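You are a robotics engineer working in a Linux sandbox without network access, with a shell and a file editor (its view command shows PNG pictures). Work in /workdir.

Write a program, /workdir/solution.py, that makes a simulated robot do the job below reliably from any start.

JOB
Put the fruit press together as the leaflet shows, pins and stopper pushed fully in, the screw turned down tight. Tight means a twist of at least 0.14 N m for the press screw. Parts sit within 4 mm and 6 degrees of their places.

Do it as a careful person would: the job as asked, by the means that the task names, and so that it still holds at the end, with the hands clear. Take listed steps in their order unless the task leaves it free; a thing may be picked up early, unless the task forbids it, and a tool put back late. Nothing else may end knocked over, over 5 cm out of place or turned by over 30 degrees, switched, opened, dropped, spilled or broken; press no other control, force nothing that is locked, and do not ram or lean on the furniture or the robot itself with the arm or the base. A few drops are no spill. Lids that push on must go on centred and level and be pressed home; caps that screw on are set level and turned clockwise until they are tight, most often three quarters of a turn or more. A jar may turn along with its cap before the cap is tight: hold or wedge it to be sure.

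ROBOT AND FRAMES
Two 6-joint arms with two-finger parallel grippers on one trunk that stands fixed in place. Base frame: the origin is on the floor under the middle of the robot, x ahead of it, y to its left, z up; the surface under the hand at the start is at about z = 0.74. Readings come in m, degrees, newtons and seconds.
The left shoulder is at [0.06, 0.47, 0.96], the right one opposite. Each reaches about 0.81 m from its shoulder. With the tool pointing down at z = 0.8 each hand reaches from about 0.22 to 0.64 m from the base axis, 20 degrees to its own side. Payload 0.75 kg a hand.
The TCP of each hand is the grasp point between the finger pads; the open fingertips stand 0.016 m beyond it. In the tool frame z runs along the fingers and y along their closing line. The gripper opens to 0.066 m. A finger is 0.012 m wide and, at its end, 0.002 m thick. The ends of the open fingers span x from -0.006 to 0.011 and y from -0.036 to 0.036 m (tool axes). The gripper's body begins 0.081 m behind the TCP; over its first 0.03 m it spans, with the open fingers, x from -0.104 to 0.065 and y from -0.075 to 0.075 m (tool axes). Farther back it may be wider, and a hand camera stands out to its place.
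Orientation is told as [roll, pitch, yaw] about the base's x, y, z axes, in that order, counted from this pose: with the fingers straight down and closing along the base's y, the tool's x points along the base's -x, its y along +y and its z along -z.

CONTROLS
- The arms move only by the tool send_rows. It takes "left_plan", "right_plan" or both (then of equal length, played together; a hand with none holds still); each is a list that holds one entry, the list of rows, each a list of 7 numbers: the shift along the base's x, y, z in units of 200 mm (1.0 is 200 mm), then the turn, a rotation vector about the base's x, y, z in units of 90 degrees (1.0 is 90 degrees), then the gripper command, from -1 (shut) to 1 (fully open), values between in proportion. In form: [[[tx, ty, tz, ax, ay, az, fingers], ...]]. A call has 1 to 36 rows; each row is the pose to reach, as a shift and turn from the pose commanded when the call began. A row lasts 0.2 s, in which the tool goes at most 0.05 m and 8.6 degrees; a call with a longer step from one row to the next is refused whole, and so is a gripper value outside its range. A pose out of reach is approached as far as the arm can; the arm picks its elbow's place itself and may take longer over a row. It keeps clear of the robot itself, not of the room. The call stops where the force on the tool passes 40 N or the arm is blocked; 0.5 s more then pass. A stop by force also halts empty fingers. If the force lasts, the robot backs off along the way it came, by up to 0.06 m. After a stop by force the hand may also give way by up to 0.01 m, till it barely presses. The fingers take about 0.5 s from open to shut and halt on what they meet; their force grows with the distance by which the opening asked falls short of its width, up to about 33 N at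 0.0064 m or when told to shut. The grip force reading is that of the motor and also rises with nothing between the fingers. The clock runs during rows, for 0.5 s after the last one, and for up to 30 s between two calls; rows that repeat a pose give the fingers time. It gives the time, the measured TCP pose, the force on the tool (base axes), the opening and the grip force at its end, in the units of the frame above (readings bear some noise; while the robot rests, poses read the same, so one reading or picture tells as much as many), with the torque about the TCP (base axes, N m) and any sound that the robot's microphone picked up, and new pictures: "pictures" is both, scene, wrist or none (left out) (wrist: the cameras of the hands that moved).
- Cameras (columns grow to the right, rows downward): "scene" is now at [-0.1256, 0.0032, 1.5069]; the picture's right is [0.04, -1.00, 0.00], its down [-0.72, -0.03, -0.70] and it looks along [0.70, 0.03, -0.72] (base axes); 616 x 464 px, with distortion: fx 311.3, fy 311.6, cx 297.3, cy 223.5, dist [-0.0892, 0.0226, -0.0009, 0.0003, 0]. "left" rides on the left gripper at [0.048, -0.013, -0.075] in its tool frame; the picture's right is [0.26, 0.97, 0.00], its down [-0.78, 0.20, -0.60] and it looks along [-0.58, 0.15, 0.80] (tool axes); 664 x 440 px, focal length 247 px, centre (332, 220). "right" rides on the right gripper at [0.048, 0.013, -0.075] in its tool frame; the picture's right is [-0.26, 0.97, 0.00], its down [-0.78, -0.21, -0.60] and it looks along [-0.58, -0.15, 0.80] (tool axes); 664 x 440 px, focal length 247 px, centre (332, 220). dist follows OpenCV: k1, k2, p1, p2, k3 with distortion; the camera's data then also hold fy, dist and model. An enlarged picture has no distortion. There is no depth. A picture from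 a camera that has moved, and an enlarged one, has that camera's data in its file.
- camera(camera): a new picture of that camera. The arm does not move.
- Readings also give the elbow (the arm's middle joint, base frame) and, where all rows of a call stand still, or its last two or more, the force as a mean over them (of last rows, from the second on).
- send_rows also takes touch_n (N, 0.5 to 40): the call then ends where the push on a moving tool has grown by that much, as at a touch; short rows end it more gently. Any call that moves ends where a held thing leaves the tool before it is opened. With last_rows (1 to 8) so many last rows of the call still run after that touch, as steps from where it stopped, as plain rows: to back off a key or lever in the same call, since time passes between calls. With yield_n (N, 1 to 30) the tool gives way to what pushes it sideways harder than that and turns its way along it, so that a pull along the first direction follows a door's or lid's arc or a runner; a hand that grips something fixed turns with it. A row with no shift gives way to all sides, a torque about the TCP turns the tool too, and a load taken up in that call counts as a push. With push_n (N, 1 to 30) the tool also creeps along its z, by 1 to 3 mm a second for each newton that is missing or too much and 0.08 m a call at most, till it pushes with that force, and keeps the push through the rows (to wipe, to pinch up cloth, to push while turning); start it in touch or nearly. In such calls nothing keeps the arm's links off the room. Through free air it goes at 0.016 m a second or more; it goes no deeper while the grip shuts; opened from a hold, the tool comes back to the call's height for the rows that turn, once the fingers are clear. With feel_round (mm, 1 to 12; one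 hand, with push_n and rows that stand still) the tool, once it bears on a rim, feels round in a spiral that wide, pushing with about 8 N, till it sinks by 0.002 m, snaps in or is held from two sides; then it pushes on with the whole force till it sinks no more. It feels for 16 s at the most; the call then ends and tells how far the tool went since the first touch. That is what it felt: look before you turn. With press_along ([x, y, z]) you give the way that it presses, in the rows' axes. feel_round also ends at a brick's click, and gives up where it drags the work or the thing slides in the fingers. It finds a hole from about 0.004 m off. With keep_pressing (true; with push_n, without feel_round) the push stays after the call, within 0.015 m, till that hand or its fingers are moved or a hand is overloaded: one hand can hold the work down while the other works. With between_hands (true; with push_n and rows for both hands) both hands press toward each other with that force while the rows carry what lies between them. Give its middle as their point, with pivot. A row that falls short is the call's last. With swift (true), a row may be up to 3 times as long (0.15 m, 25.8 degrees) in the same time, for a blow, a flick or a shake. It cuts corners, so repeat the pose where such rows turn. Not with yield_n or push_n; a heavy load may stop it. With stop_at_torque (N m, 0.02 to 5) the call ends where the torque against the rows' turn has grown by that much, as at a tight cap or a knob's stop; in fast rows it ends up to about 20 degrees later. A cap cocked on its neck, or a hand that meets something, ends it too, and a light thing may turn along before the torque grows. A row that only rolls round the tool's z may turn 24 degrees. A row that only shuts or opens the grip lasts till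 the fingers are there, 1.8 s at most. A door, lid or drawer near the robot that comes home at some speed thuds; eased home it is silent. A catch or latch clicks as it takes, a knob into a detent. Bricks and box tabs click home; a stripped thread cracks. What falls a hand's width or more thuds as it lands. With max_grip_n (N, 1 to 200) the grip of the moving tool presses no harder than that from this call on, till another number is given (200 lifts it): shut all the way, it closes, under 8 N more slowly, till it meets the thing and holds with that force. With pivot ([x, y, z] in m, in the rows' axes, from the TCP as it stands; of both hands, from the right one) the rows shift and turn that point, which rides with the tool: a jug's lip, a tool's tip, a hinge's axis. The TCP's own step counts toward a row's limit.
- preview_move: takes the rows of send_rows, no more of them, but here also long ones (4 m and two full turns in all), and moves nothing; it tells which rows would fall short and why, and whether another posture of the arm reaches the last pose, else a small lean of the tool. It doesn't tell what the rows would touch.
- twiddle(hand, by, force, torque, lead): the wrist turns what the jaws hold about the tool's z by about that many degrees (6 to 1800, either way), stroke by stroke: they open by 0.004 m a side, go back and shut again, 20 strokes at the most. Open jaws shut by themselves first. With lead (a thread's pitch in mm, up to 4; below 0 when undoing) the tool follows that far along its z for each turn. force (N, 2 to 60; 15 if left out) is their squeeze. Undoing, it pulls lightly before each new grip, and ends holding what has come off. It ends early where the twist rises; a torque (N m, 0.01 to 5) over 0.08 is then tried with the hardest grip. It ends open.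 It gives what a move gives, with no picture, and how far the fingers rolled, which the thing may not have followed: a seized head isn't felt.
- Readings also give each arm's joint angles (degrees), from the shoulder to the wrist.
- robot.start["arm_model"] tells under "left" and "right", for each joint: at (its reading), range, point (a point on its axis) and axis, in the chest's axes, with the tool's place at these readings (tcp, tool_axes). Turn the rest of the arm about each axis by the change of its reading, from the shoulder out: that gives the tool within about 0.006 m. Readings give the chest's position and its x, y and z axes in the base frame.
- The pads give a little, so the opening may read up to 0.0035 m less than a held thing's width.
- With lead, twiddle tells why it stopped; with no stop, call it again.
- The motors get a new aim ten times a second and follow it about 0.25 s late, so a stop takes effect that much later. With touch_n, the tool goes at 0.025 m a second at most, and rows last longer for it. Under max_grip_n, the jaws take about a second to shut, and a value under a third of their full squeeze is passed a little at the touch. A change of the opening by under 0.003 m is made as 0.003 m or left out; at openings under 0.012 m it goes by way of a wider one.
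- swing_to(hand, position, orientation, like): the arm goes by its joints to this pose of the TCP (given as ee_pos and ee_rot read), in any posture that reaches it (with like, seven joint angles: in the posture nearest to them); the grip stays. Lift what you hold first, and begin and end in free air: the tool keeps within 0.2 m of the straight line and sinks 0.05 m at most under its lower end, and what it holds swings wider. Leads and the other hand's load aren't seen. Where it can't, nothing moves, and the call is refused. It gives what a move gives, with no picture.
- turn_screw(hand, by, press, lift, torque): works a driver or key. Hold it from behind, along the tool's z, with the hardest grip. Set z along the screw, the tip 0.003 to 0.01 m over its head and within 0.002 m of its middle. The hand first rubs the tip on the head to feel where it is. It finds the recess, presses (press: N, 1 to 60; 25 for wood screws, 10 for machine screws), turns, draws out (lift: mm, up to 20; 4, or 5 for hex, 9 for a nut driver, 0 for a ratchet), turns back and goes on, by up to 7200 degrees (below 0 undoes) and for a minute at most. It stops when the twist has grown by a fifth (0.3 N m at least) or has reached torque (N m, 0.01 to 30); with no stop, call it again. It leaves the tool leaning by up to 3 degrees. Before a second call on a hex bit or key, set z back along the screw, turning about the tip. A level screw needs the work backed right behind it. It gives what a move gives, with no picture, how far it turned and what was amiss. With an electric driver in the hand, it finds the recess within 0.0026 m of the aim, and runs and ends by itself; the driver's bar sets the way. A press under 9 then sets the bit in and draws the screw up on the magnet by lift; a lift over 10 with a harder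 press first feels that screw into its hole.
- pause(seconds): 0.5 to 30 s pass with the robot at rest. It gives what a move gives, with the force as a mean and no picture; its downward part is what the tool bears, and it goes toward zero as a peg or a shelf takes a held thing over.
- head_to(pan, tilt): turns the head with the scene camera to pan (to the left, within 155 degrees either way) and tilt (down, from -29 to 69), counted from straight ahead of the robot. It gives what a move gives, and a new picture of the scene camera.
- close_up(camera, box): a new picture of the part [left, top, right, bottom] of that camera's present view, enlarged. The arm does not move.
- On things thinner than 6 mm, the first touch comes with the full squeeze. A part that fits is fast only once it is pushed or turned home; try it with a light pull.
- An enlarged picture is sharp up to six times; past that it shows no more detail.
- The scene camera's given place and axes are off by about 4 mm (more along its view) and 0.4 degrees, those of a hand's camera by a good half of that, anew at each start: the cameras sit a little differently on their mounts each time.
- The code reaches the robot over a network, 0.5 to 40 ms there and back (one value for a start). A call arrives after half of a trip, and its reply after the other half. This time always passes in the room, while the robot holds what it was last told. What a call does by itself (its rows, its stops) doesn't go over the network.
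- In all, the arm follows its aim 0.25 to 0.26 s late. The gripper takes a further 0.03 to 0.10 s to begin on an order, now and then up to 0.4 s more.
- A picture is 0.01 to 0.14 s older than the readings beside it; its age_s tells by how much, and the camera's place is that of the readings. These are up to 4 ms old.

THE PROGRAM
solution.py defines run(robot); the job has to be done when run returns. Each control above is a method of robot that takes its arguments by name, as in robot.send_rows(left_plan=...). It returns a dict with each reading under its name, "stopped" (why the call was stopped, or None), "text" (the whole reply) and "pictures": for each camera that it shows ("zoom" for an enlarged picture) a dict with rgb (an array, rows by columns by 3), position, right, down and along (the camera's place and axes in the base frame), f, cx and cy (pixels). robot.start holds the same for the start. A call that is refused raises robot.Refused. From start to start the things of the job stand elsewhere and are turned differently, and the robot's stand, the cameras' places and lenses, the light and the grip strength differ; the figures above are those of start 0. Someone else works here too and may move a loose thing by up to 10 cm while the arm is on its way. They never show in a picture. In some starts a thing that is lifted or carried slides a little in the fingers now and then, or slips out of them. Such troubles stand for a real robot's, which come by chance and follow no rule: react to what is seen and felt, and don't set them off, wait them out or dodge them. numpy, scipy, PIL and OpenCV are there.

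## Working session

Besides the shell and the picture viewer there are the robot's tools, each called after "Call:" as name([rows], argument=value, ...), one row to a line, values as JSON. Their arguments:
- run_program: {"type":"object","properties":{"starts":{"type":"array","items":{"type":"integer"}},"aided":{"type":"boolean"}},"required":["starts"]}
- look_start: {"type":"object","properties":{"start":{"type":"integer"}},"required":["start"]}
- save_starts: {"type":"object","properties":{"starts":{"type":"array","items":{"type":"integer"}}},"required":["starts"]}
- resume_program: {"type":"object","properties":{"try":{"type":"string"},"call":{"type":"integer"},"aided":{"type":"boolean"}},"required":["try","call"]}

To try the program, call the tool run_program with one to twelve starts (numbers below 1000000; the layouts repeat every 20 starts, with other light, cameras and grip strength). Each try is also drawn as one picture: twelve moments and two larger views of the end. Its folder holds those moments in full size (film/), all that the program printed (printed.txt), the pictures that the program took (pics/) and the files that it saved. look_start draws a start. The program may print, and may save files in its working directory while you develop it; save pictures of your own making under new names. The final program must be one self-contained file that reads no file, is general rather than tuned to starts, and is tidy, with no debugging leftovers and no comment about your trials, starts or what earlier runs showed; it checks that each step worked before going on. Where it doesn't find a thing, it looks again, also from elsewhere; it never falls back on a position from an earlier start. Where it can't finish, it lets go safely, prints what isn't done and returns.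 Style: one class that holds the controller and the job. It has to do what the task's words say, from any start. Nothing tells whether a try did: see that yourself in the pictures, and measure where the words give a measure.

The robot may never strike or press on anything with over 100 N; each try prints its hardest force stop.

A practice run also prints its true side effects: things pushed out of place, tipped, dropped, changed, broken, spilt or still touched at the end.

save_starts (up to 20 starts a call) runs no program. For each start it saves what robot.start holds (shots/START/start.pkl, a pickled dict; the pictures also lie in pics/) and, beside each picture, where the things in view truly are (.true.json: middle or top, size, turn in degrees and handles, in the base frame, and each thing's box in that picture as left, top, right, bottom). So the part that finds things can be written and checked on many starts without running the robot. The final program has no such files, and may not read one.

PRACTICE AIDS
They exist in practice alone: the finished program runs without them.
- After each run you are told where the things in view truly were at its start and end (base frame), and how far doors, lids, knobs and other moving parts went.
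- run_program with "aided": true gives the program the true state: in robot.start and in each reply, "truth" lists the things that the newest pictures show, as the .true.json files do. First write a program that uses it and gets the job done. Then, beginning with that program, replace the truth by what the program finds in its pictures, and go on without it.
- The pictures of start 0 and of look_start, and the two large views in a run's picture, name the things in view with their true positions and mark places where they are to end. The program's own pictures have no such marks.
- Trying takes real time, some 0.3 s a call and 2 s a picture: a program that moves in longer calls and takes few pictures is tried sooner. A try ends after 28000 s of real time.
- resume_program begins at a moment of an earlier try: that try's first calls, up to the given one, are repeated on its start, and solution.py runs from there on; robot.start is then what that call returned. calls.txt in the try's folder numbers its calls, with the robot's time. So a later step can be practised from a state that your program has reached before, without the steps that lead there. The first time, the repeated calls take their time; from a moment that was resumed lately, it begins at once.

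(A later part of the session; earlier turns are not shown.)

```bash
cd /workdir && cat src/d_motion.py
```

```text
    # ------------------------------------------------------------ where the hands truly are

    def error_terms(self, hand, joints):
        """The twists that make up the way from the tool's reading to its true pose; the last six are local."""
        arm = links(hand, joints)
        per_joint = jacobian(arm)
        return np.c_[2 * per_joint, 0.6 * per_joint * joint_play(arm)[0], spread(1.2, 0.8, arm.tool[:3, :3]),
                     spread(1.5, 0.4), spread(1.0, 0.2)]

    def note(self, reply):
        """Bring the model of the robot up to these readings."""
        for hand, arm in self.arms.items():
            axes = Rotation.from_euler('xyz', reply[f'{hand}_ee_rot'], degrees=True).as_matrix() @ FINGERS_DOWN
            read = pose_of(reply[f'{hand}_ee_pos'], axes)
            joints = np.delete(reply[f'{hand}_joint angles'], 2) * JOINT_SIGNS[hand]
            per_joint = jacobian(links(hand, joints)) * np.repeat([1 / MM, 300], 3)[:, None]
            miss = twist_between(links(hand, joints).tool, read) * np.repeat([1 / MM, 300], 3)
            joints = joints + np.linalg.solve(per_joint.T @ per_joint + 4 * np.eye(6), per_joint.T @ miss)
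            if arm.joints is not None:
                fade = np.r_[np.ones(24), np.full(6, np.exp(-abs(joints - arm.joints).max() / 20))]
                arm.error, arm.doubt = fade * arm.error, np.outer(fade, fade) * arm.doubt + np.diag(1 - fade ** 2)
            arm.read, arm.joints, arm.width = read, joints, reply[f'{hand}_gripper_width']
            arm.force = np.array(reply[f'{hand}_ft_force'])
            self.put(hand, twisted(read, self.error_terms(hand, joints) @ arm.error))
            frames = links(hand, joints)
            self.pose[f'{hand} upper arm'], self.pose[f'{hand} forearm'] = frames.upper, frames.fore
            for finger in (1, -1):
                self.pose[f'{hand} finger {finger}'] = self.pose[hand] @ at(y=finger * arm.width / 2 / MM)
        return reply

    def hand_spread(self, hand):
        """The twists by which the hand's true pose is uncertain."""
        arm = self.arms[hand]
        terms, floor = self.error_terms(hand, arm.joints), spread(1.2, 0.3)
        return np.linalg.cholesky(1.5 * terms @ arm.doubt @ terms.T + floor @ floor.T)

    def learn(self, hand, result):
        """Take the pose that a fit has found for the hand into the model of its error."""
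        arm = self.arms[hand]
        terms = self.error_terms(hand, arm.joints)
        arm.doubt[24:, 24:] += 0.5 * np.eye(6)
        gain = arm.doubt @ terms.T @ np.linalg.inv(terms @ arm.doubt @ terms.T + result.doubt[hand])
        arm.error = arm.error + gain @ (twist_between(arm.read, self.pose[hand]) - terms @ arm.error)
        arm.doubt = arm.doubt - gain @ terms @ arm.doubt
        left = twist_between(arm.read, self.pose[hand]) - terms @ arm.error
        arm.error[24:] += np.linalg.solve(terms[:, 24:], left)

    def locate_hand(self, hand, views, free=()):
        """Fit a hand, and the free bodies, to these views, and learn from it if it matches them."""
        result = self.fit(views, {hand: self.hand_spread(hand), **dict(free)})
        if result.overall > 0.45:
            self.learn(hand, result)
        return result

    def joints_for(self, hand, pose):
        """The joint readings at which the tool truly has this pose; None if it is out of reach."""
        joints = solve_arm(hand, pose)
        if joints is None:
            joints = solve_arm(hand, shifted(pose, 0.015 * unit(SHOULDER[hand] - pose[:3, 3]) + 0.015 * UP))
        for _ in range(2):
            if joints is not None:
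                joints = solve_arm(hand, twisted(pose, -self.error_terms(hand, joints) @ self.arms[hand].error))
        return joints

    # ------------------------------------------------------------ keeping clear

    def obstacles(self, hand, ignore=()):
        own = self.family(hand) + [f'{hand} upper arm', f'{hand} forearm', *ignore]
        return self.solids([name for name in self.shape if name not in own])

    def hull(self, hand, width, loaded=False):
        """Points on the hand at this opening, and on its load, in the tool frame."""
        points = [self.shape[hand].skin]
        points += [self.shape[f'{hand} finger {finger}'].skin + (0, finger * width / 2, 0) for finger in (1, -1)]
        if loaded and self.arms[hand].holds:
            points += [carry(inverse(self.pose[hand]) @ self.pose[name], self.shape[name].skin)
                       for name in self.family(self.arms[hand].holds)]
        return np.concatenate(points)

    def room(self, points, obstacles, enough=0.03):
        """The least distance of these points from the obstacles and the table."""
        frames, sizes = obstacles
        extent = np.einsum('mij,mj->mi', abs(frames[:, :3, :3]), sizes[:, :3]) + enough
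        low, high = frames[:, :3, 3] - extent, frames[:, :3, 3] + extent
        near = ((low < points.max(axis=0)) & (high > points.min(axis=0))).all(axis=1)
        least = min(enough, points[:, 2].min() - TABLE)
        close = ((points[:, None] > low[near]) & (points[:, None] < high[near])).all(axis=2)
        if close.any():
            near[near] = close.any(axis=0)
            least = min(least, distances(points[close.any(axis=1)], frames[near], sizes[near]).min())
        return least

    def arm_room(self, hand, joints, hull, obstacles):
        arm = links(hand, joints)
        tool = twisted(arm.tool, self.error_terms(hand, joints) @ self.arms[hand].error)
        forearm = np.linspace(arm.pivots[2], arm.pivots[3], 12)
        return min(self.room(carry(tool, hull), obstacles), self.room(forearm, obstacles, 0.07) - 0.04)

    def route(self, hand, goal):
        """Joint angles along a free way from where the arm is to the goal, with as wide a berth as can be had."""
        arm, obstacles = self.arms[hand], self.obstacles(hand)
        hull = self.hull(hand, arm.width, loaded=True)
        ends = [(links(hand, joints).tool, self.arm_room(hand, joints, hull, obstacles))
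                for joints in (arm.joints, goal)]
        known = {}

        def length(start, end):
            return abs((end - start) * (2, 2, 1.5, 1, 1, 0.6)).max()

        def berth(start, end):
            """The least room along a stretch; near the ends of the way, less than elsewhere will do."""
            key = start.tobytes() + end.tobytes()
            if key not in known:
                known[key] = 0.03
                for joints in np.linspace(start, end, int(length(start, end) / 2.5) + 2):
                    tool, room = links(hand, joints).tool, self.arm_room(hand, joints, hull, obstacles)
                    due = min(least - 0.002 + 0.15 * gap(pose, tool)[0] * MM for pose, least in ends)
                    if room < due:
                        known[key] = min(known[key], room * max(1, 0.012 / max(due, 0.002)))
                    if known[key] < 0.005:
                        break
            return known[key]

        def above(joints):
            tool, stops = links(hand, joints).tool, [joints]
            for height in (0.04, 0.09, 0.15, 0.25):
                inward = unit(SHOULDER[hand] - tool[:3, 3])
                higher = [solve_arm(hand, shifted(tool, height * UP + back * inward)) for back in (0, 0.03, 0.07)]
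                stops += [stop for stop in higher if stop is not None and stop[2] > 29 and stop[4] > 12 and length(joints, stop) < 90][:1]
                stops.append(joints + (0, -90 * height, 0, 0, 0, 0))
            return stops

        def anywhere(joints):
            stop = joints + self.random.normal(0, 1, 6) * (12, 12, 14, 10, 15, 10) + (0, -14, 4, 0, 0, 0)
            return np.clip(stop, (-90, -60, 29, -165, 15, -165), (90, 62, 140, 165, 118, 165))

        ways = [[arm.joints, first, last, goal] for first in above(arm.joints) for last in above(goal)]
        ways.sort(key=lambda way: sum(map(length, way, way[1:])))
        ways += [[arm.joints, anywhere(arm.joints), anywhere(goal), goal] for _ in range(150)]
        for wanted, count in ((0.022, 81), (0.012, None), (0.005, None)):
            for way in ways[:count]:
                if all(berth(way[k], way[k + 1]) >= wanted for k in (0, 2, 1)):
                    return [stop for before, stop in zip(way, way[1:]) if stop is not before]
        raise RuntimeError(f'the {hand} arm has no free way')

    # ------------------------------------------------------------ moving

    def send(self, hand, aims, **options):
        """Give the motors these joint angles, one a row. Tells whether all rows ran."""
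        arm = self.arms[hand]
        poses, arm.post = [], None
        for joints in aims:
            pose = links(hand, np.clip(joints, *JOINT_RANGE)).tool
            start = poses[-1] if poses else arm.aim
            count = int(max(np.divide(gap(start, pose), (140, 24)))) + 1
            poses += [twisted(start, twist_between(start, pose) * (k + 1) / count) for k in range(count)]
        while poses:
            count = next((k for k, pose in enumerate(poses[:36]) if gap(arm.aim, pose)[1] > 160), 36)
            batch, poses = poses[:count], poses[count:]
            rows = [[*(twist_between(arm.aim, pose) / np.repeat([0.2, np.pi / 2], 3)).tolist(), 2 * arm.grip / OPEN - 1]
                    for pose in batch]
            reply = self.note(self.robot.send_rows(**{f'{hand}_plan': [rows]}, swift=True, **options))
            arm.aim = batch[-1]
            if reply['stopped'] or 'short by' in reply['text']:
                arm.aim = links(hand, arm.joints - self.play(hand, arm.joints)[0]).tool
                arm.adrift = True
                if arm.holds and 'left the tool' in (reply['stopped'] or ''):
                    name, arm.holds = arm.holds, None
                    self.parent[name] = None
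                    self.lost.add(name)
                    raise RuntimeError(f'the {name} has slipped out of the fingers')
                return False
        return True

    def play(self, hand, joints):
        """How far each joint comes to rest beyond its aim, and how far friction holds it back."""
        arm = self.arms[hand]
        sag, friction = joint_play(links(hand, joints), WEIGHTS.get(kind_of(arm.holds or ''), 0.0))
        return sag + arm.trim, friction

    def follow(self, hand, path, push=None):
        """Lead the joints along a path, leaning the aims against sag and friction, and then let them rest.

        A push, in newtons, builds up at the tool in the first steps. Without one the way is taken to be free.
        Tells whether the arm got through.
        """
        arm = self.arms[hand]
        aims = []
        for k, (before, joints) in enumerate(zip([arm.joints] + path, path)):
            frames = links(hand, joints)
            sag, friction = self.play(hand, joints)
            give = joint_give(frames, STILL if push is None else push * min(1, (k + 1) / min(3, len(path))), frames.tool[:3, 3])
            way = np.clip((joints - before + 0.05 * give) / 0.02, -1, 1)
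            aims.append(joints - sag + give + friction * way)
        whole = self.send(hand, aims + aims[-1:] * 2 + [joints - sag])
        if whole and push is None and len(path) > 2:
            miss = max(np.divide(gap(frames.tool, arm.read), (10, 3)))
            if arm.adrift or miss > 1:
                arm.aim, arm.adrift = twisted(arm.aim, twist_between(frames.tool, arm.read)), False
                whole = miss < 2
            else:
                arm.trim = arm.trim + 0.1 * np.clip(arm.joints - joints, -0.6, 0.6)
        return whole

    def path_to(self, hand, pose, pace):
        """Joint angles, a row apart, along a free way to a pose."""
        path, start, goal = [], self.arms[hand].joints, self.joints_for(hand, pose)
        if goal is None:
            raise RuntimeError(f'the {hand} hand cannot reach its goal')
        for joints in self.route(hand, goal):
            count = int(abs((joints - start) / (3.2, 3, 3.5, 7, 6.5, 10)).max() / pace) + 3
            share = (1 - np.cos(np.linspace(0, np.pi, count + 1)[1:])) / 4 + np.linspace(0, 0.5, count + 1)[1:]
            path += list(start + share[:, None] * (joints - start))
            start = joints
        return path

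    def travel(self, hand, pose):
        """Go to a pose by a free way. The joints' friction alone can stop a quick move; it then goes on slowly.

        After a stop the motors' aim is not well known, and a short first stretch shows where it is.
        """
        arm = self.arms[hand]
        for pace in (1, 0.5, 0.3):
            if arm.adrift:
                self.follow(hand, self.path_to(hand, pose, 0.5)[:8])
                arm.adrift = True
            if self.follow(hand, self.path_to(hand, pose, pace)):
                return
        raise RuntimeError(f'the {hand} arm was stopped on its way')

    def trace(self, hand, poses, push=None):
        """Lead the tool through poses that lie close together, as near to each as the arm gets."""
        path = [self.arms[hand].joints]
        for pose in poses:
            inward = unit(SHOULDER[hand] - pose[:3, 3])
            options = (self.joints_for(hand, shifted(pose, back * inward)) for back in np.arange(0, 0.03, 0.001))
            path.append(next((joints for joints in options if joints is not None and joints[2] > min(21, path[-1][2])
                              and abs(joints - path[-1]).max() < 30), path[-1]))
        if not self.follow(hand, path[1:], push) and push is None:
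            raise RuntimeError(f'the {hand} arm was stopped on its way')

    def glide(self, hand, pose, pace=0.008, push=None):
        """Move the tool in a straight line, by steps of at most the pace."""
        start = self.pose[hand]
        count = int(max(np.divide(gap(start, pose), (pace / MM, 3)))) + 1
        self.trace(hand, [twisted(start, twist_between(start, pose) * (k + 1) / count) for k in range(count)], push)

    def settle(self, hand, name, goal, axis, slack, tries=8):
        """Bring the hand, or what it holds, to a goal: within the slack across the axis, and loosely along it.

        Every joint that moves stops a little off its mark, so as few are moved as will do.
        """
        arm = self.arms[hand]
        weights = np.diag(np.repeat([1 / slack, 1 / np.radians(1.0)], 3))
        weights[:3, :3] += np.outer(axis, axis) * (1 / 0.002 - 1 / slack)
        for _ in range(tries):
            miss = weights @ twist_between(self.pose[name], goal)
            if np.linalg.norm(miss) < 1:
                return True
            if max(np.divide(gap(self.pose[name], goal), (10, 5))) > 1:
                break
            frames = links(hand, arm.joints)
            effect = weights @ jacobian(frames, self.pose[name][:3, 3])
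            scatter = 0.04 + 0.6 * MM * np.linalg.norm(np.linalg.pinv(jacobian(frames), 0.02)[:, :3], axis=1)
            options = []
            for chosen in list(product((0, 1), repeat=6))[1:]:
                part = effect * chosen
                step = np.linalg.solve(part.T @ part + 0.03 * np.eye(6), part.T @ miss)
                left = ((miss - part @ step) ** 2).sum() + 0.3 * ((part * scatter) ** 2).sum()
                options.append((left + 0.03 * step @ step, step))
            self.follow(hand, [arm.joints + min(options, key=lambda option: option[0])[1]])
        return False

    def set_fingers(self, hand, width, rows=3):
        arm = self.arms[hand]
        arm.grip = float(np.clip(width, 0, OPEN))
        self.note(self.robot.send_rows(**{f'{hand}_plan': [[[0] * 6 + [2 * arm.grip / OPEN - 1]] * rows]}))

    def park_pose(self, hand):
        """Where a hand is out of the way and has the table in view."""
        return pose_of([0.24, 0.56 * SIDE[hand], 1.12], tool_axes(-60 * SIDE[hand], 3))

    def is_parked(self, hand):
        return max(np.divide(gap(self.pose[hand], self.park_pose(hand)), (40, 15))) < 1

    def park(self, hand):
        if not self.is_parked(hand):
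            self.travel(hand, self.park_pose(hand))

    def clear_view(self):
        for hand in SIDE:
            self.park(hand)

    def wake(self, hand):
        """Take the arm out of the scene camera's way, from a known aim."""
        pose = self.park_pose(hand)
        angles = Rotation.from_matrix(pose[:3, :3] @ FINGERS_DOWN).as_euler('xyz', degrees=True)
        rise = max(0.0, 1.13 - self.arms[hand].read[2, 3])
        self.note(self.robot.send_rows(**{f'{hand}_plan': [[[0, 0, rise / 0.2 * k / 6, 0, 0, 0, 1] for k in range(1, 7)]]}))
        self.note(self.robot.swing_to(hand=hand, position=pose[:3, 3].tolist(), orientation=angles.tolist(),
                                      like=np.insert(solve_arm(hand, pose) * JOINT_SIGNS[hand], 2, 0).tolist()))
        self.arms[hand].aim = pose
```

```bash
cd /workdir && cat src/e_survey.py
```

```text
    # ------------------------------------------------------------ finding things

    def bounds(self, *names):
        return np.concatenate([carry(self.pose[name], self.shape[name].skin) for name in names])

    def aim_head(self, pan, tilt):
        picture = self.note(self.robot.head_to(pan=pan, tilt=tilt))['pictures']['scene']
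        left, _, right = np.linalg.svd(np.array([picture['right'], picture['down'], picture['along']]).T)
        self.add('scene camera', None, pose_of(picture['position'], left @ right))

    def look_about(self, middle):
        """A view of the table round a point from the scene camera."""
        return self.look('scene', middle + np.array([(x, y, z) for x, z in ((-0.27, 0), (0.2, 0.16))
                                                     for y in (-0.26, 0.26)]))

    def watch(self, name, points=None):
        """Close views of a thing, or of these points, from the scene camera and from the hands that are parked."""
        points = self.bounds(name) if points is None else points
        views = [self.look('scene', points)]
        for hand, arm in self.arms.items():
            if not self.is_parked(hand):
                continue
            if arm.post is not None:
                self.put(hand, arm.post)
            elif self.fit([self.look(hand)], {hand: 1.5 * self.hand_spread(hand)}, self.others(name)).overall < 0.45:
                continue
            views.append(self.look(hand, points))
            r = self.fit(views[-1:], {hand: spread(0.3, 0.08)}, self.others(name))
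            self.say('    watch', hand, '%.2f/%d' % (r.overall, r.shown))
            arm.post = self.pose[hand]
        return views

    def look_down(self, middle):
        """A view round a point from the camera of a hand, with as little as can be in the way."""
        obstacles, options = self.solids(self.things()), []
        targets = middle + 0.015 * np.array([(1, 0, 1), (-1, 0, 1), (0, 1, 1), (0, -1, 1)])
        for hand in SIDE:
            hull, mount = self.hull(hand, OPEN), inverse(self.pose[hand]) @ self.pose[f'{hand} camera']
            options.append(Record(cost=99 + np.linalg.norm(middle - SHOULDER[hand]), hand=hand, pose=self.park_pose(hand)))
            for swing, back, (height, tilt) in product((0, 40, -40), (0, 0.05, 0.1, 0.15, 0.25),
                                                       ((0.2, 45), (0.2, 65), (0.28, 45), (0.36, 55))):
                heading = bearing(middle - SHOULDER[hand]) + swing
                pose = pose_of(middle + turn('z', heading) @ (-back, 0, height), tool_axes(heading, tilt, 180))
                cost = self.strain(hand, pose, hull, obstacles) + 8 * np.hypot(back, height) + abs(swing) / 200
                if cost < np.inf:
                    cost += 5 * hidden(targets, (pose @ mount)[:3, 3], *obstacles).mean()
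                options.append(Record(cost=cost, hand=hand, pose=pose))
        best = cheapest(options)
        self.park(OTHER[best.hand])
        self.arms[best.hand].grip = OPEN
        self.travel(best.hand, best.pose)
        view = self.look(best.hand)
        self.locate_hand(best.hand, [view])
        return view

    def survey(self, attempt):
        """Find all things on the table with the scene camera, turned a little differently at each attempt."""
        self.aim_head(2 + 7 * wrapped(attempt, 3), 42 + attempt % 4)
        roots = ('base', 'rack', 'stand', 'block', 'cradle', 'plunger', 'cap', 'wide hoop', 'narrow hoop')
        for name in roots:
            self.add(name, SHAPES[name], at())
        for name, (holder, pose) in HOLDERS.items():
            self.add(name, SHAPES[kind_of(name)], pose, holder)
        self.add('leaflet', SHAPES['leaflet'], at(), 'rack')
        views = [self.look_about(middle) for middle in BANDS]
        for name in roots:
            stances = [at()] if name in GRASPS else FACING
            matches = [match for view, middle in zip(views, BANDS)
                       for match in self.search(name, view, middle, (0.22, 0.19), stances, 4)]
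            merit, pose = max(matches, key=lambda match: match[0], default=(0, shifted(at(), BANDS[1])))
            self.say('survey', name, merit, pose[:3, 3])
            if merit < 0.2 and name not in GRASPS:
                raise RuntimeError(f'the {name} is not seen')
            self.put(name, pose)
        views = [self.look('scene', self.bounds(*self.visible(name))) for name in roots]
        for _ in range(2):
            free = {name: spread((3, 3, 0), (0, 0, 2)) for name in roots}
            self.fit(views, {'scene camera': spread(4, 0.4), **free}, hunt=False)

    def calibrate(self, hand):
        """Find how the hand's camera sits from its fingers, and the arm's error from views of the base."""
        camera, fingers = f'{hand} camera', [f'{hand} finger {finger}' for finger in (1, -1)]
        base = self.pose['base'][:3, 3]
        heading = bearing(base - SHOULDER[hand])
        for k, (swing, tilt, roll) in enumerate(((0, 45, 0), (35, 50, 0), (-30, 30, 180), (10, 60, 0))):
            axes = tool_axes(heading + SIDE[hand] * swing, tilt, roll)
            place = base + 0.3 * UP - (0.1, 0.1, 0.16, 0.1)[k] * unit([*(base - SHOULDER[hand])[:2], 0])
            self.travel(hand, pose_of(place, axes))
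            if k < 3:
                self.set_fingers(hand, (OPEN, 0.036, OPEN)[k])
            view = self.look(hand)
            if k < 3:
                mount = spread((1.5, 1.5, 3) if k == 0 else (0.7, 0.7, 1.5), 0.1, self.pose[camera][:3, :3])
                self.fit([view], {camera: mount}, fingers)
            self.fit([view], {hand: self.hand_spread(hand)})
            self.locate_hand(hand, [view])

    def leads(self, name, known):
        """Poses at which a lost thing may be: tipped or dropped from where it was, round about, or anywhere."""
        drops = np.arange(0, np.clip(carry(known, self.shape[name].skin)[:, 2].min() - TABLE, 0.001, 0.13), 0.006)
        guesses = [shifted(known, -drop * UP) for drop in drops]
        guesses += [known @ at(yaw=yaw) @ at(pitch=tip) @ at(yaw=-yaw) for yaw in (0, 90, 180, 270) for tip in (9, 18)]
        views = self.watch(name, np.concatenate([carry(pose, self.shape[name].skin) for pose in guesses]))
        if self.review([self.unexplained(view, name) for view in views], name, guesses, 1).overall > 0.45:
            yield self.pose[name]
        near = np.r_[np.clip(known[:2, 3], (0.3, -0.6), (0.7, 0.6)), TABLE]
        steady, propped = STEADY.get(kind_of(name), FACING), PROPPED.get(kind_of(name), [])
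        for look, middles, stances in ((self.look_about, [near, *BANDS], steady), (self.look_about, [near], propped),
                                       (self.look_down, [near], steady + propped), (self.look_down, BANDS, steady)):
            self.put(name, at())
            self.clear_view()
            matches = [match for middle in middles
                       for match in self.search(name, look(middle), middle, 0.19, stances, 12, 0.15)[:3]]
            for merit, pose in sorted(matches, key=lambda match: -match[0])[:4]:
                self.say('match', name, merit, pose[:3, 3], pose[:3, 2])
                if merit > 0.3:
                    yield pose

    def recognise(self, name, pose):
        """Look closely at a pose from several sides. Tells whether all views that should show the thing there do so."""
        points = carry(pose, self.shape[name].skin)
        self.put(name, at())
        hand = self.look_down(points.mean(axis=0)).camera
        views = [self.unexplained(view, name) for view in (self.look(hand, points), *self.watch(name, points))]
        result = self.review(views, name, twins(kind_of(name), pose), 1)
        each = [self.match([view], name) for view in views]
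        self.say('recognise', name, result.overall, result.met, *['%.2f/%d' % (one.overall, one.shown) for one in each], self.pose[name][:3, 3], self.pose[name][:3, 2])
        return result.overall > 0.5 and result.met > 25 and all(one.overall > 0.35 or one.shown < 20 for one in each)

    def find(self, name):
        """Find a thing that is not where it was."""
        known, refuted = self.pose[name], []
        self.parent[name] = None
        self.strayed.add(name)
        try:
            for pose in self.leads(name, known):
                if all(max(np.divide(gap(pose, other), (5, 10))) > 1 for other in refuted):
                    if self.recognise(name, pose):
                        known = self.pose[name]
                        return
                    refuted.append(pose)
            raise RuntimeError(f'the {name} is not found')
        finally:
            self.put(name, known)

    def take_stock(self):
        """See that every thing is where it is known to be, and find those that are not."""
        self.clear_view()
        glance = self.fit([self.look_about(middle) for middle in BANDS], {'scene camera': spread(0.1, 0.01)}, hunt=False)
        self.say('glance', *['%s %.2f/%d' % (n, glance.share[n], glance.amount[n]) for n in glance.share if glance.share[n] < 0.6])
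        for name in sorted(self.things(), key=lambda name: name in self.lost):
            if name in self.lost or glance.share[name] < 0.5 and glance.amount[name] > 10:
                self.clear_view()
                views = self.watch(name)
                result = self.review(views, name, postures(kind_of(name), self.pose[name]))
                self.say('stock', name, result.overall, result.shown)
                if result.overall < 0.5 and (result.shown > 30 or name in self.lost):
                    self.lost.add(name)
                    self.find(name)
                self.lost.discard(name)
        gone = [name for name, place in self.done.items() if max(self.shortfall(name, place)[:2]) > 10]
        if gone:
            self.done = {name: place for name, place in self.done.items() if name not in gone}
            raise RuntimeError(f'the {gone[0]} has left its place')
```

```bash
cd /workdir && cat src/f_handling.py
```

```text
    # ------------------------------------------------------------ choosing grasps

    def strain(self, hand, pose, hull, obstacles):
        """How awkward a pose of the hand is: zero with room and reach to spare, infinite with none."""
        joints = self.joints_for(hand, pose)
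        if joints is None or joints[2] < 26:
            return np.inf
        room = self.arm_room(hand, joints, hull, obstacles)
        spare = np.array([(66 - joints[1]) / 7, (joints[2] - 22) / 32, (joints[4] - 6) / 16,
                          (168 - abs(joints[3:]).max()) / 20, (room + 0.0005) / 0.006])
        return np.maximum(1 / spare - 1, 0).sum() if spare.min() > 0 else np.inf

    def leaned(self, hand, pose, degrees):
        """The tool turned about its point so that the wrist comes nearer to the shoulder."""
        axis = unit(np.cross(pose[:3, 2], pose[:3, 3] - SHOULDER[hand]))
        return twisted(pose, np.r_[0, 0, 0, np.radians(degrees) * axis])

    def way_to_take(self, hand, name, grasp, obstacles):
        """The least awkward pose for this grasp on the part where it is. Poses are in the part's frame."""
        hull, options = self.hull(hand, grasp.opening), []
        for yaw in TURNS[kind_of(name)]:
            meant = at(yaw=yaw) @ grasp.pose
            for lean in (0, 3, 6):
                tool = self.leaned(hand, self.pose[name] @ meant, lean)
                options.append(Record(cost=self.strain(hand, tool, hull, obstacles) + lean / 6, hand=hand, grasp=grasp,
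                                      meant=meant, tool=inverse(self.pose[name]) @ tool))
                if options[-1].cost < 0.5 + lean / 6:
                    break
        return cheapest(options)

    def ways_to_take(self, name, hands=SIDE, ignore=()):
        """The grasps that can be had on a part, the least awkward first; one that was tried before counts as worse."""
        obstacles = self.solids([thing for thing in self.things() if thing not in ignore])
        choice, ways = GRASPS[kind_of(name)] + RESCUES.get(kind_of(name), []) * (name in self.strayed), []
        for hand, (index, grasp) in product(hands, enumerate(choice)):
            way = self.way_to_take(hand, name, grasp, obstacles)
            way.key = name, hand, index
            way.cost += grasp.bother + self.tried[way.key]
            if way.cost < np.inf:
                ways.append(way)
        return sorted(ways, key=lambda way: way.cost)

    def way_to_leave(self, hand, name, tool, width, place, ignore=()):
        """The least awkward turn of the part in its place, and depth for letting go, with the tool so on the part."""
        obstacles = self.solids([thing for thing in self.things()
                                 if thing not in (name, *ignore) and kind_of(thing) != place.snug])
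        hull, options, best = self.hull(hand, width + 0.004), [], Record(cost=np.inf)
        for yaw in place.turns or TURNS[kind_of(name)]:
            mouth = shifted(place.pose @ at(yaw=yaw), -place.depth * place.axis)
            before = self.strain(hand, shifted(mouth, -(place.lead + 0.015) * place.axis) @ tool, hull, obstacles) / 2
            for depth in np.unique(np.minimum(place.least + np.array([0, 3, 6, 12]) * MM, place.most)):
                cost = before + (place.most - depth) / 0.02
                if cost < np.inf:
                    cost += self.strain(hand, shifted(mouth, depth * place.axis) @ tool, hull, obstacles)
                options.append(Record(cost=cost, mouth=mouth, depth=depth))
        for option in sorted(options, key=lambda option: option.cost):
            if option.cost < best.cost:
                room = min(self.room(carry(shifted(option.mouth, depth * place.axis) @ tool, hull), obstacles)
                           for depth in np.arange(-place.lead - 0.025, option.depth, 0.008))
                option.cost += max(0.004 / (room + 0.001) - 1, 0) if room > -0.001 else np.inf
                best = cheapest([best, option])
        return best

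    def way_to_unload(self, hand, place):
        """The way to leave the held part in a place, as it sits in the fingers now."""
        arm = self.arms[hand]
        return self.way_to_leave(hand, arm.holds, inverse(self.pose[arm.holds]) @ self.pose[hand], arm.width, place)

    def plan(self, name, place, ways=None, ignore=()):
        """Of the ways to take a part, the one that is least awkward for bringing it to a place."""
        best = Record(cost=np.inf)
        for way in self.ways_to_take(name) if ways is None else ways:
            if way.cost < best.cost:
                tool = inverse(squared(way.meant, way.tool)) @ way.tool
                leave = self.way_to_leave(way.hand, name, tool, way.grasp.width, place, ignore)
                best = cheapest([best, Record(**vars(way) | {'cost': way.cost + leave.cost})])
        return best

    def way_out(self, hand, pose, width):
        """A shift that takes the open fingers clear of what lies between them."""
        hull, obstacles, options = self.hull(hand, width), self.obstacles(hand), []
        for angle in range(-90, 91, 15):
            shift = -0.04 * pose[:3, :3] @ turn('y', angle)[:, 2]
            if shift[2] > -0.003:
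                costs = [self.strain(hand, shifted(pose, share * shift), hull, obstacles) for share in (0.2, 0.5, 1)]
                options.append((np.minimum(costs, 50).sum() + abs(angle) / 200 - 10 * shift[2], shift))
        return min(options, key=lambda option: option[0])[1]

    # ------------------------------------------------------------ taking and placing

    def sight(self, hand, name, body=None, doubt=None, around=(), slides=()):
        """Look at a part with the hand's and the scene's camera, and fit the hand and the body that bears the part.

        The body may be well off its known pose, or have slid down by so much; only level edges can vouch for that.
        Tells whether the part was seen.
        """
        body, doubt = (name, self.looseness(name)) if body is None else (body, doubt)
        points = np.concatenate([self.bounds(name), *around])
        views = [self.look(hand), *(self.watch(name, points) if around or name in self.strayed else [self.look('scene', points)])]
        result = self.fit(views, {hand: self.hand_spread(hand), body: doubt})
        first = pose = self.pose[body]
        best = self.match(views, body)
        for slide, scale in ((0, 1), (0, 4), *product(slides, [2])):
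            self.put(body, shifted(first, -slide * UP))
            trial = self.fit(views, {body: scale * doubt}, self.visible(body))
            vouched = abs(self.pose[body] - pose)[2, 3] < 0.0025 or trial.level_evidence > best.level_evidence + 4
            if vouched and trial.evidence > best.evidence + 1.5 + 0.04 * trial.shown:
                best, pose = trial, self.pose[body]
        self.put(body, pose)
        if pose is not first:
            result = self.fit(views, {hand: self.hand_spread(hand), body: doubt}, hunt=False)
        if result.overall > 0.45:
            self.learn(hand, result)
        self.last_sight = result
        return result.share[name] > 0.45

    def slack(self, hand, scale):
        """The twists by which the held part may be off its known pose in the fingers."""
        self.pose[f'{hand} grip'] = self.pose[hand]
        return spread(scale * np.array([1, 0.4, 1]), scale * np.array([1, 1.5, 0.7]), self.pose[hand][:3, :3])

    def sight_load(self, hand, scale=1.0, around=()):
        """Find how the held part sits in the fingers; it may have slid or swung there."""
        name = self.arms[hand].holds
        if not self.grips(hand):
            raise RuntimeError(f'the {name} has slipped out of the fingers')
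        if not self.sight(hand, name, f'{hand} grip', self.slack(hand, scale), around, (0.004, 0.008, 0.012, 0.017)):
            held, pads = self.pose[name], self.pose[hand] @ at(z=8)
            guesses = [shifted(pads @ at(pitch=swing) @ inverse(pads) @ held, -slide * UP)
                       for swing in range(-70, 71, 7) for slide in (0, 0.007)]
            self.strayed.add(name)
            views = [self.look(hand), *self.watch(name, np.concatenate([carry(pose, self.shape[name].skin) for pose in guesses]))]
            if self.review(views, name, guesses).overall < 0.5:
                self.put(name, held)
                raise RuntimeError(f'the {name} is not seen in the fingers')

    def grips(self, hand):
        """Whether the fingers still stand as far apart as on the part that they took."""
        arm = self.arms[hand]
        return arm.holds is not None and arm.width > max(arm.held_width - 0.006, 0.001)

    def grip(self, name, plan):
        """Shut the fingers on a part; where that fails, they open and draw back."""
        if plan.cost == np.inf:
            raise RuntimeError(f'no grasp serves for the {name}')
        hand, grasp, arm = plan.hand, plan.grasp, self.arms[plan.hand]
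        self.park(OTHER[hand])
        shift = self.way_out(hand, self.pose[name] @ plan.tool, grasp.opening)
        arm.grip = grasp.opening
        self.travel(hand, shifted(self.pose[name] @ plan.tool, shift))
        if not self.sight(hand, name):
            self.lost.add(name)
            raise RuntimeError(f'the {name} is not where it was')
        self.tried[plan.key] += 1
        tool = self.pose[name] @ plan.tool
        self.glide(hand, tool, push=STILL if name in self.strayed else None)
        self.settle(hand, hand, tool, tool[:3, 2], 0.0015, 3)
        if gap(self.pose[hand], tool)[0] > 4:
            self.set_fingers(hand, max(grasp.width + 0.005, 0.0125))
            self.glide(hand, tool, 0.003, STILL)
        if gap(self.pose[hand], tool)[0] < 6:
            self.set_fingers(hand, 0)
            if max(grasp.width - 0.006, 0.001) < arm.width < grasp.width + 0.003:
                self.hold(hand, name, self.pose[name] @ plan.meant)
                return
            self.set_fingers(hand, grasp.opening)
        self.glide(hand, shifted(self.pose[hand], shift), push=STILL)
        self.lost.add(name)
        raise RuntimeError(f'the fingers have missed the {name}')

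    def take(self, name, plan):
        self.grip(name, plan)
        if not self.lift(plan.hand):
            self.let_go(plan.hand)
            self.lost.add(name)
            raise RuntimeError(f'the {name} has not come along')
        self.sight_load(plan.hand, 2)

    def hold(self, hand, name, meant):
        """Let a part ride on the hand, squared up between the fingers as the grasp was meant."""
        arm = self.arms[hand]
        self.put(name, squared(meant, self.pose[hand]) @ self.pose[name])
        self.parent[name], arm.holds, arm.held_width, arm.way_back = f'{hand} grip', name, arm.width, UP
        self.strayed.discard(name)

    def rub(self, hand, pose, axis, radius, force):
        """Lead the held part once round a small circle about a pose, rocking it and pushing it along the axis."""
        across = np.linalg.svd(axis[None])[2][1:]
        angles = np.linspace(0, 2.4 * np.pi, int(10 + 3 * radius / MM))
        twists = [radius * np.r_[(np.cos(angle), np.sin(angle)) @ across, 6 * np.sin(2.3 * angle) * axis] for angle in angles]
        self.trace(hand, [self.tool_for(hand, twisted(pose, twist)) for twist in twists + [np.zeros(6)]], force * axis)

    def slide(self, hand, origin, axis, goal, force=0):
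        """Lead the held part along a line, to so far from its origin; where it binds, rub it and push harder.

        Returns how far it has got.
        """
        name, stalls = self.arms[hand].holds, 0
        reached = (self.pose[name] - origin)[:3, 3] @ axis
        while reached < goal - 0.0016 and stalls < 5 and self.grips(hand):
            step = min(goal - reached, 0.004 if stalls else np.clip(reached, 0.009, 0.02))
            pose, push = shifted(origin, (reached + step) * axis), force + (0, 1, 2.5, 4, 6)[stalls]
            if stalls < 2:
                self.glide(hand, self.tool_for(hand, pose), 0.004, push * axis)
            else:
                self.rub(hand, pose, axis, 0.0015, push)
            before, reached = reached, (self.pose[name] - origin)[:3, 3] @ axis
            stalls = stalls + 1 if reached - before < step / 2 else 0
            self.say('slid', stalls, twist_between(origin, self.pose[name]))
        return reached

    def lift(self, hand, way=UP):
        """Draw the held part out of what it stands in. Tells whether it came."""
        name = self.arms[hand].holds
        points, obstacles = self.bounds(name), self.obstacles(hand)
        length = next((length for length in np.arange(0.025, 0.11, 0.005)
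                       if self.room(points + length * way, obstacles) > 0.012), 0.03)
        return self.slide(hand, self.pose[name], way, length, 1.5 * way[2]) > length - 0.012 and self.grips(hand)

    def let_go(self, hand):
        """Open the fingers as far as there is room for them, and draw back. In a narrow place they open gently."""
        arm = self.arms[hand]
        obstacles = self.obstacles(hand, [arm.holds])
        widths = np.clip(arm.width + np.array([24, 18, 13, 9, 6, 3.5]) * MM, 0.0125, OPEN)
        opening = next((width for width in widths
                        if self.room(carry(self.pose[hand], self.hull(hand, width)), obstacles) > 0.004), widths[-1])
        if arm.holds:
            self.parent[arm.holds], arm.holds = None, None
        if opening < arm.width + 0.005:
            self.set_fingers(hand, opening - 0.0035)
        self.set_fingers(hand, opening)
        self.glide(hand, shifted(self.pose[hand], self.way_out(hand, self.pose[hand], opening)), 0.006, STILL)

    def tool_for(self, hand, pose):
        """The pose of the tool that brings its load to this pose."""
        return pose @ inverse(self.pose[self.arms[hand].holds]) @ self.pose[hand]

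    def insert(self, hand, place, leave):
        """Lead the held part into its place, far enough for letting go. Returns the pose that it should sink to."""
        arm, axis = self.arms[hand], place.axis
        name = arm.holds
        around, entered = [carry(leave.mouth, self.shape[name].skin)], min(0.003, leave.depth - 0.0015)

        def depth():
            return (self.pose[name] - leave.mouth)[:3, 3] @ axis

        def pose_at(depth):
            return shifted(leave.mouth, depth * axis)

        self.travel(hand, self.tool_for(hand, pose_at(-place.lead - 0.025)))
        arm.way_back = -axis
        self.sight_load(hand, 1, around)
        for attempt in range(6):
            if attempt:
                self.slide(hand, leave.mouth, -axis, 0.009 - entered, 1)
            self.glide(hand, self.tool_for(hand, pose_at(entered - 0.007)), push=STILL if attempt else None)
            self.sight_load(hand, 0.5, around)
            ok = self.settle(hand, name, pose_at(entered - 0.006), axis, place.play, 3)
            self.say('settled', ok, twist_between(leave.mouth, self.pose[name]))
            inside = pose_at(min(entered + 0.001, leave.depth))
            for force in (0, 1):
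                if depth() < entered:
                    self.glide(hand, self.tool_for(hand, inside), 0.003, force * axis)
                    self.say('pressed', twist_between(leave.mouth, self.pose[name]))
            for radius in (1.2, 2.4, 3.6)[:attempt + 2]:
                if depth() < entered and self.grips(hand):
                    self.rub(hand, inside, axis, radius * MM, 1.5)
                    self.say('rubbed', twist_between(leave.mouth, self.pose[name]))
            if depth() < entered:
                continue
            if self.slide(hand, leave.mouth, axis, leave.depth) > leave.depth + 0.0015 < place.depth - 0.0015:
                self.glide(hand, self.tool_for(hand, pose_at(leave.depth + 0.0005)), 0.002, STILL)
            self.sight_load(hand, 0.7, around)
            self.say('in', leave.depth * 1000, twist_between(leave.mouth, self.pose[name]))
            aside, lean = gap(pose_at(depth()), self.pose[name])
            if depth() > min(leave.depth - 0.0025, place.least + 0.002) and aside < 3 + place.lead / 0.02 and lean < 3:
                return pose_at(place.depth)
        raise RuntimeError(f'the {name} does not go in')

    def homed(self, name, place):
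        """The pose in its place that is nearest to how a part is turned now."""
        pose = self.pose[name]
        return twisted(pose, np.r_[(place.pose - pose)[:3, 3], np.cross(pose[:3, 2], place.pose[:3, 2])])

    def push_home(self, hand, place):
        """Push the held part along its axis, harder as long as it is not seen to be fully in."""
        name = self.arms[hand].holds
        for force in (5, 8, 11):
            goal = shifted(self.homed(name, place), 0.0005 * place.axis - 0.0007 * UP)
            self.glide(hand, self.tool_for(hand, goal), 0.001, force * place.axis)
            self.sight(hand, name, f'{hand} grip', self.slack(hand, 1), [self.bounds(name)])
            self.say('pushed', force, twist_between(self.homed(name, place), self.pose[name]))
            if (place.pose - self.pose[name])[:3, 3] @ place.axis < 0.001:
                break

    def set_down(self, hand, pose):
        """Put the held part on the table."""
        arm = self.arms[hand]
        name = arm.holds
        self.travel(hand, self.tool_for(hand, shifted(pose, 0.025 * UP)))
        if name not in self.lost:
            self.sight_load(hand)
        self.glide(hand, self.tool_for(hand, shifted(pose, 0.004 * UP)), push=STILL)
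        self.glide(hand, self.tool_for(hand, pose), 0.002, -1.5 * UP)
        self.set_fingers(hand, max(arm.width + 0.006, 0.0125))
        self.let_go(hand)
        self.strayed.add(name)

    def leave(self, hand, place):
        """Leave the held part in a place."""
        name, way = self.arms[hand].holds, self.way_to_unload(hand, place)
        self.say('leave', way.cost)
        if way.cost == np.inf:
            raise RuntimeError(f'the {name} cannot be put in its place as it is held')
        if place.depth == 0:
            self.set_down(hand, way.mouth)
            return
        home = self.insert(hand, place, way)
        if place.axis @ UP > -0.5:
            self.push_home(hand, place)
        self.let_go(hand)
        self.put(name, home)
        self.strayed.discard(name)
        place.pose = home

    def fingertip(self, point, axes):
        """The pose of the tool that has its shut fingertips at a point."""
        return pose_of(point, axes) @ at(*-FINGERTIP)

    def way_to_poke(self, name, goal, points, way, snug):
        """The least awkward hand and tool poses for pushing a part at a point, the given way, to a goal."""
        around = self.solids([thing for thing in self.things() if thing != name and kind_of(thing) != snug])
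        now, then = ((pose @ self.shape[name].frames, self.shape[name].sizes) for pose in (self.pose[name], goal))
        options = []
        choice = product(points, SIDE, range(-60, 61, 20), range(15, 76, 10), (0, 180))
        for index, (point, hand, swing, tilt, roll) in enumerate(choice):
            tool = self.fingertip(point, tool_axes(bearing(point - SHOULDER[hand]) + swing, tilt, roll))
            if self.joints_for(hand, tool) is not None:
                hull = self.hull(hand, 0)
                back = next((length for length in np.arange(0.004, 0.04, 0.002)
                             if self.room(carry(tool, hull) - length * way, now) > 0.0035), np.inf)
                if back < np.inf:
                    ahead = next((length for length in np.arange(-back, 0.04, 0.0005)
                                  if self.room(carry(tool, hull) + length * way, then) < 0), 0.04)
                    start, end = shifted(tool, -back * way), shifted(tool, ahead * way)
                    cost = sum(self.strain(hand, pose, hull, around) for pose in (start, end, shifted(start, 0.025 * UP)))
                    cost += back / 0.004 + 0.3 * (roll == 180) + 5 * (ahead == 0.04) + 2 * self.tried[name, index]
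                    cost += (point[2] - min(other[2] for other in points)) / 0.004
                    options.append(Record(cost=cost, hand=hand, index=index, start=start, end=end))
        return cheapest(options)

    def poke(self, name, goal, points, way, force=0, snug=''):
        """Push a part at a point with the shut fingertips, the given way, to a goal. Returns the hand that did it."""
        plan = self.way_to_poke(name, goal, points, way, snug)
        self.say('poke', name, plan.cost, *((plan.hand, plan.start[:3, 2], gap(plan.start, plan.end)[0]) if plan.cost < np.inf else ()))
        if plan.cost == np.inf:
            raise RuntimeError(f'no finger gets to the {name}')
        hand = plan.hand
        self.tried[name, plan.index] += 1
        self.park(OTHER[hand])
        self.arms[hand].grip = 0
        self.travel(hand, shifted(plan.start, 0.025 * UP))
        self.sight(hand, name)
        self.glide(hand, plan.start, 0.006)
        self.settle(hand, hand, plan.start, way, 0.0015, 2)
        self.glide(hand, plan.end, 0.002, force * way)
        self.say('poked', twist_between(plan.end, self.pose[hand]))
        self.glide(hand, shifted(self.pose[hand], -0.007 * way), 0.004, STILL)
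        self.glide(hand, shifted(self.pose[hand], 0.03 * UP))
        self.put(name, goal)
        return hand
```

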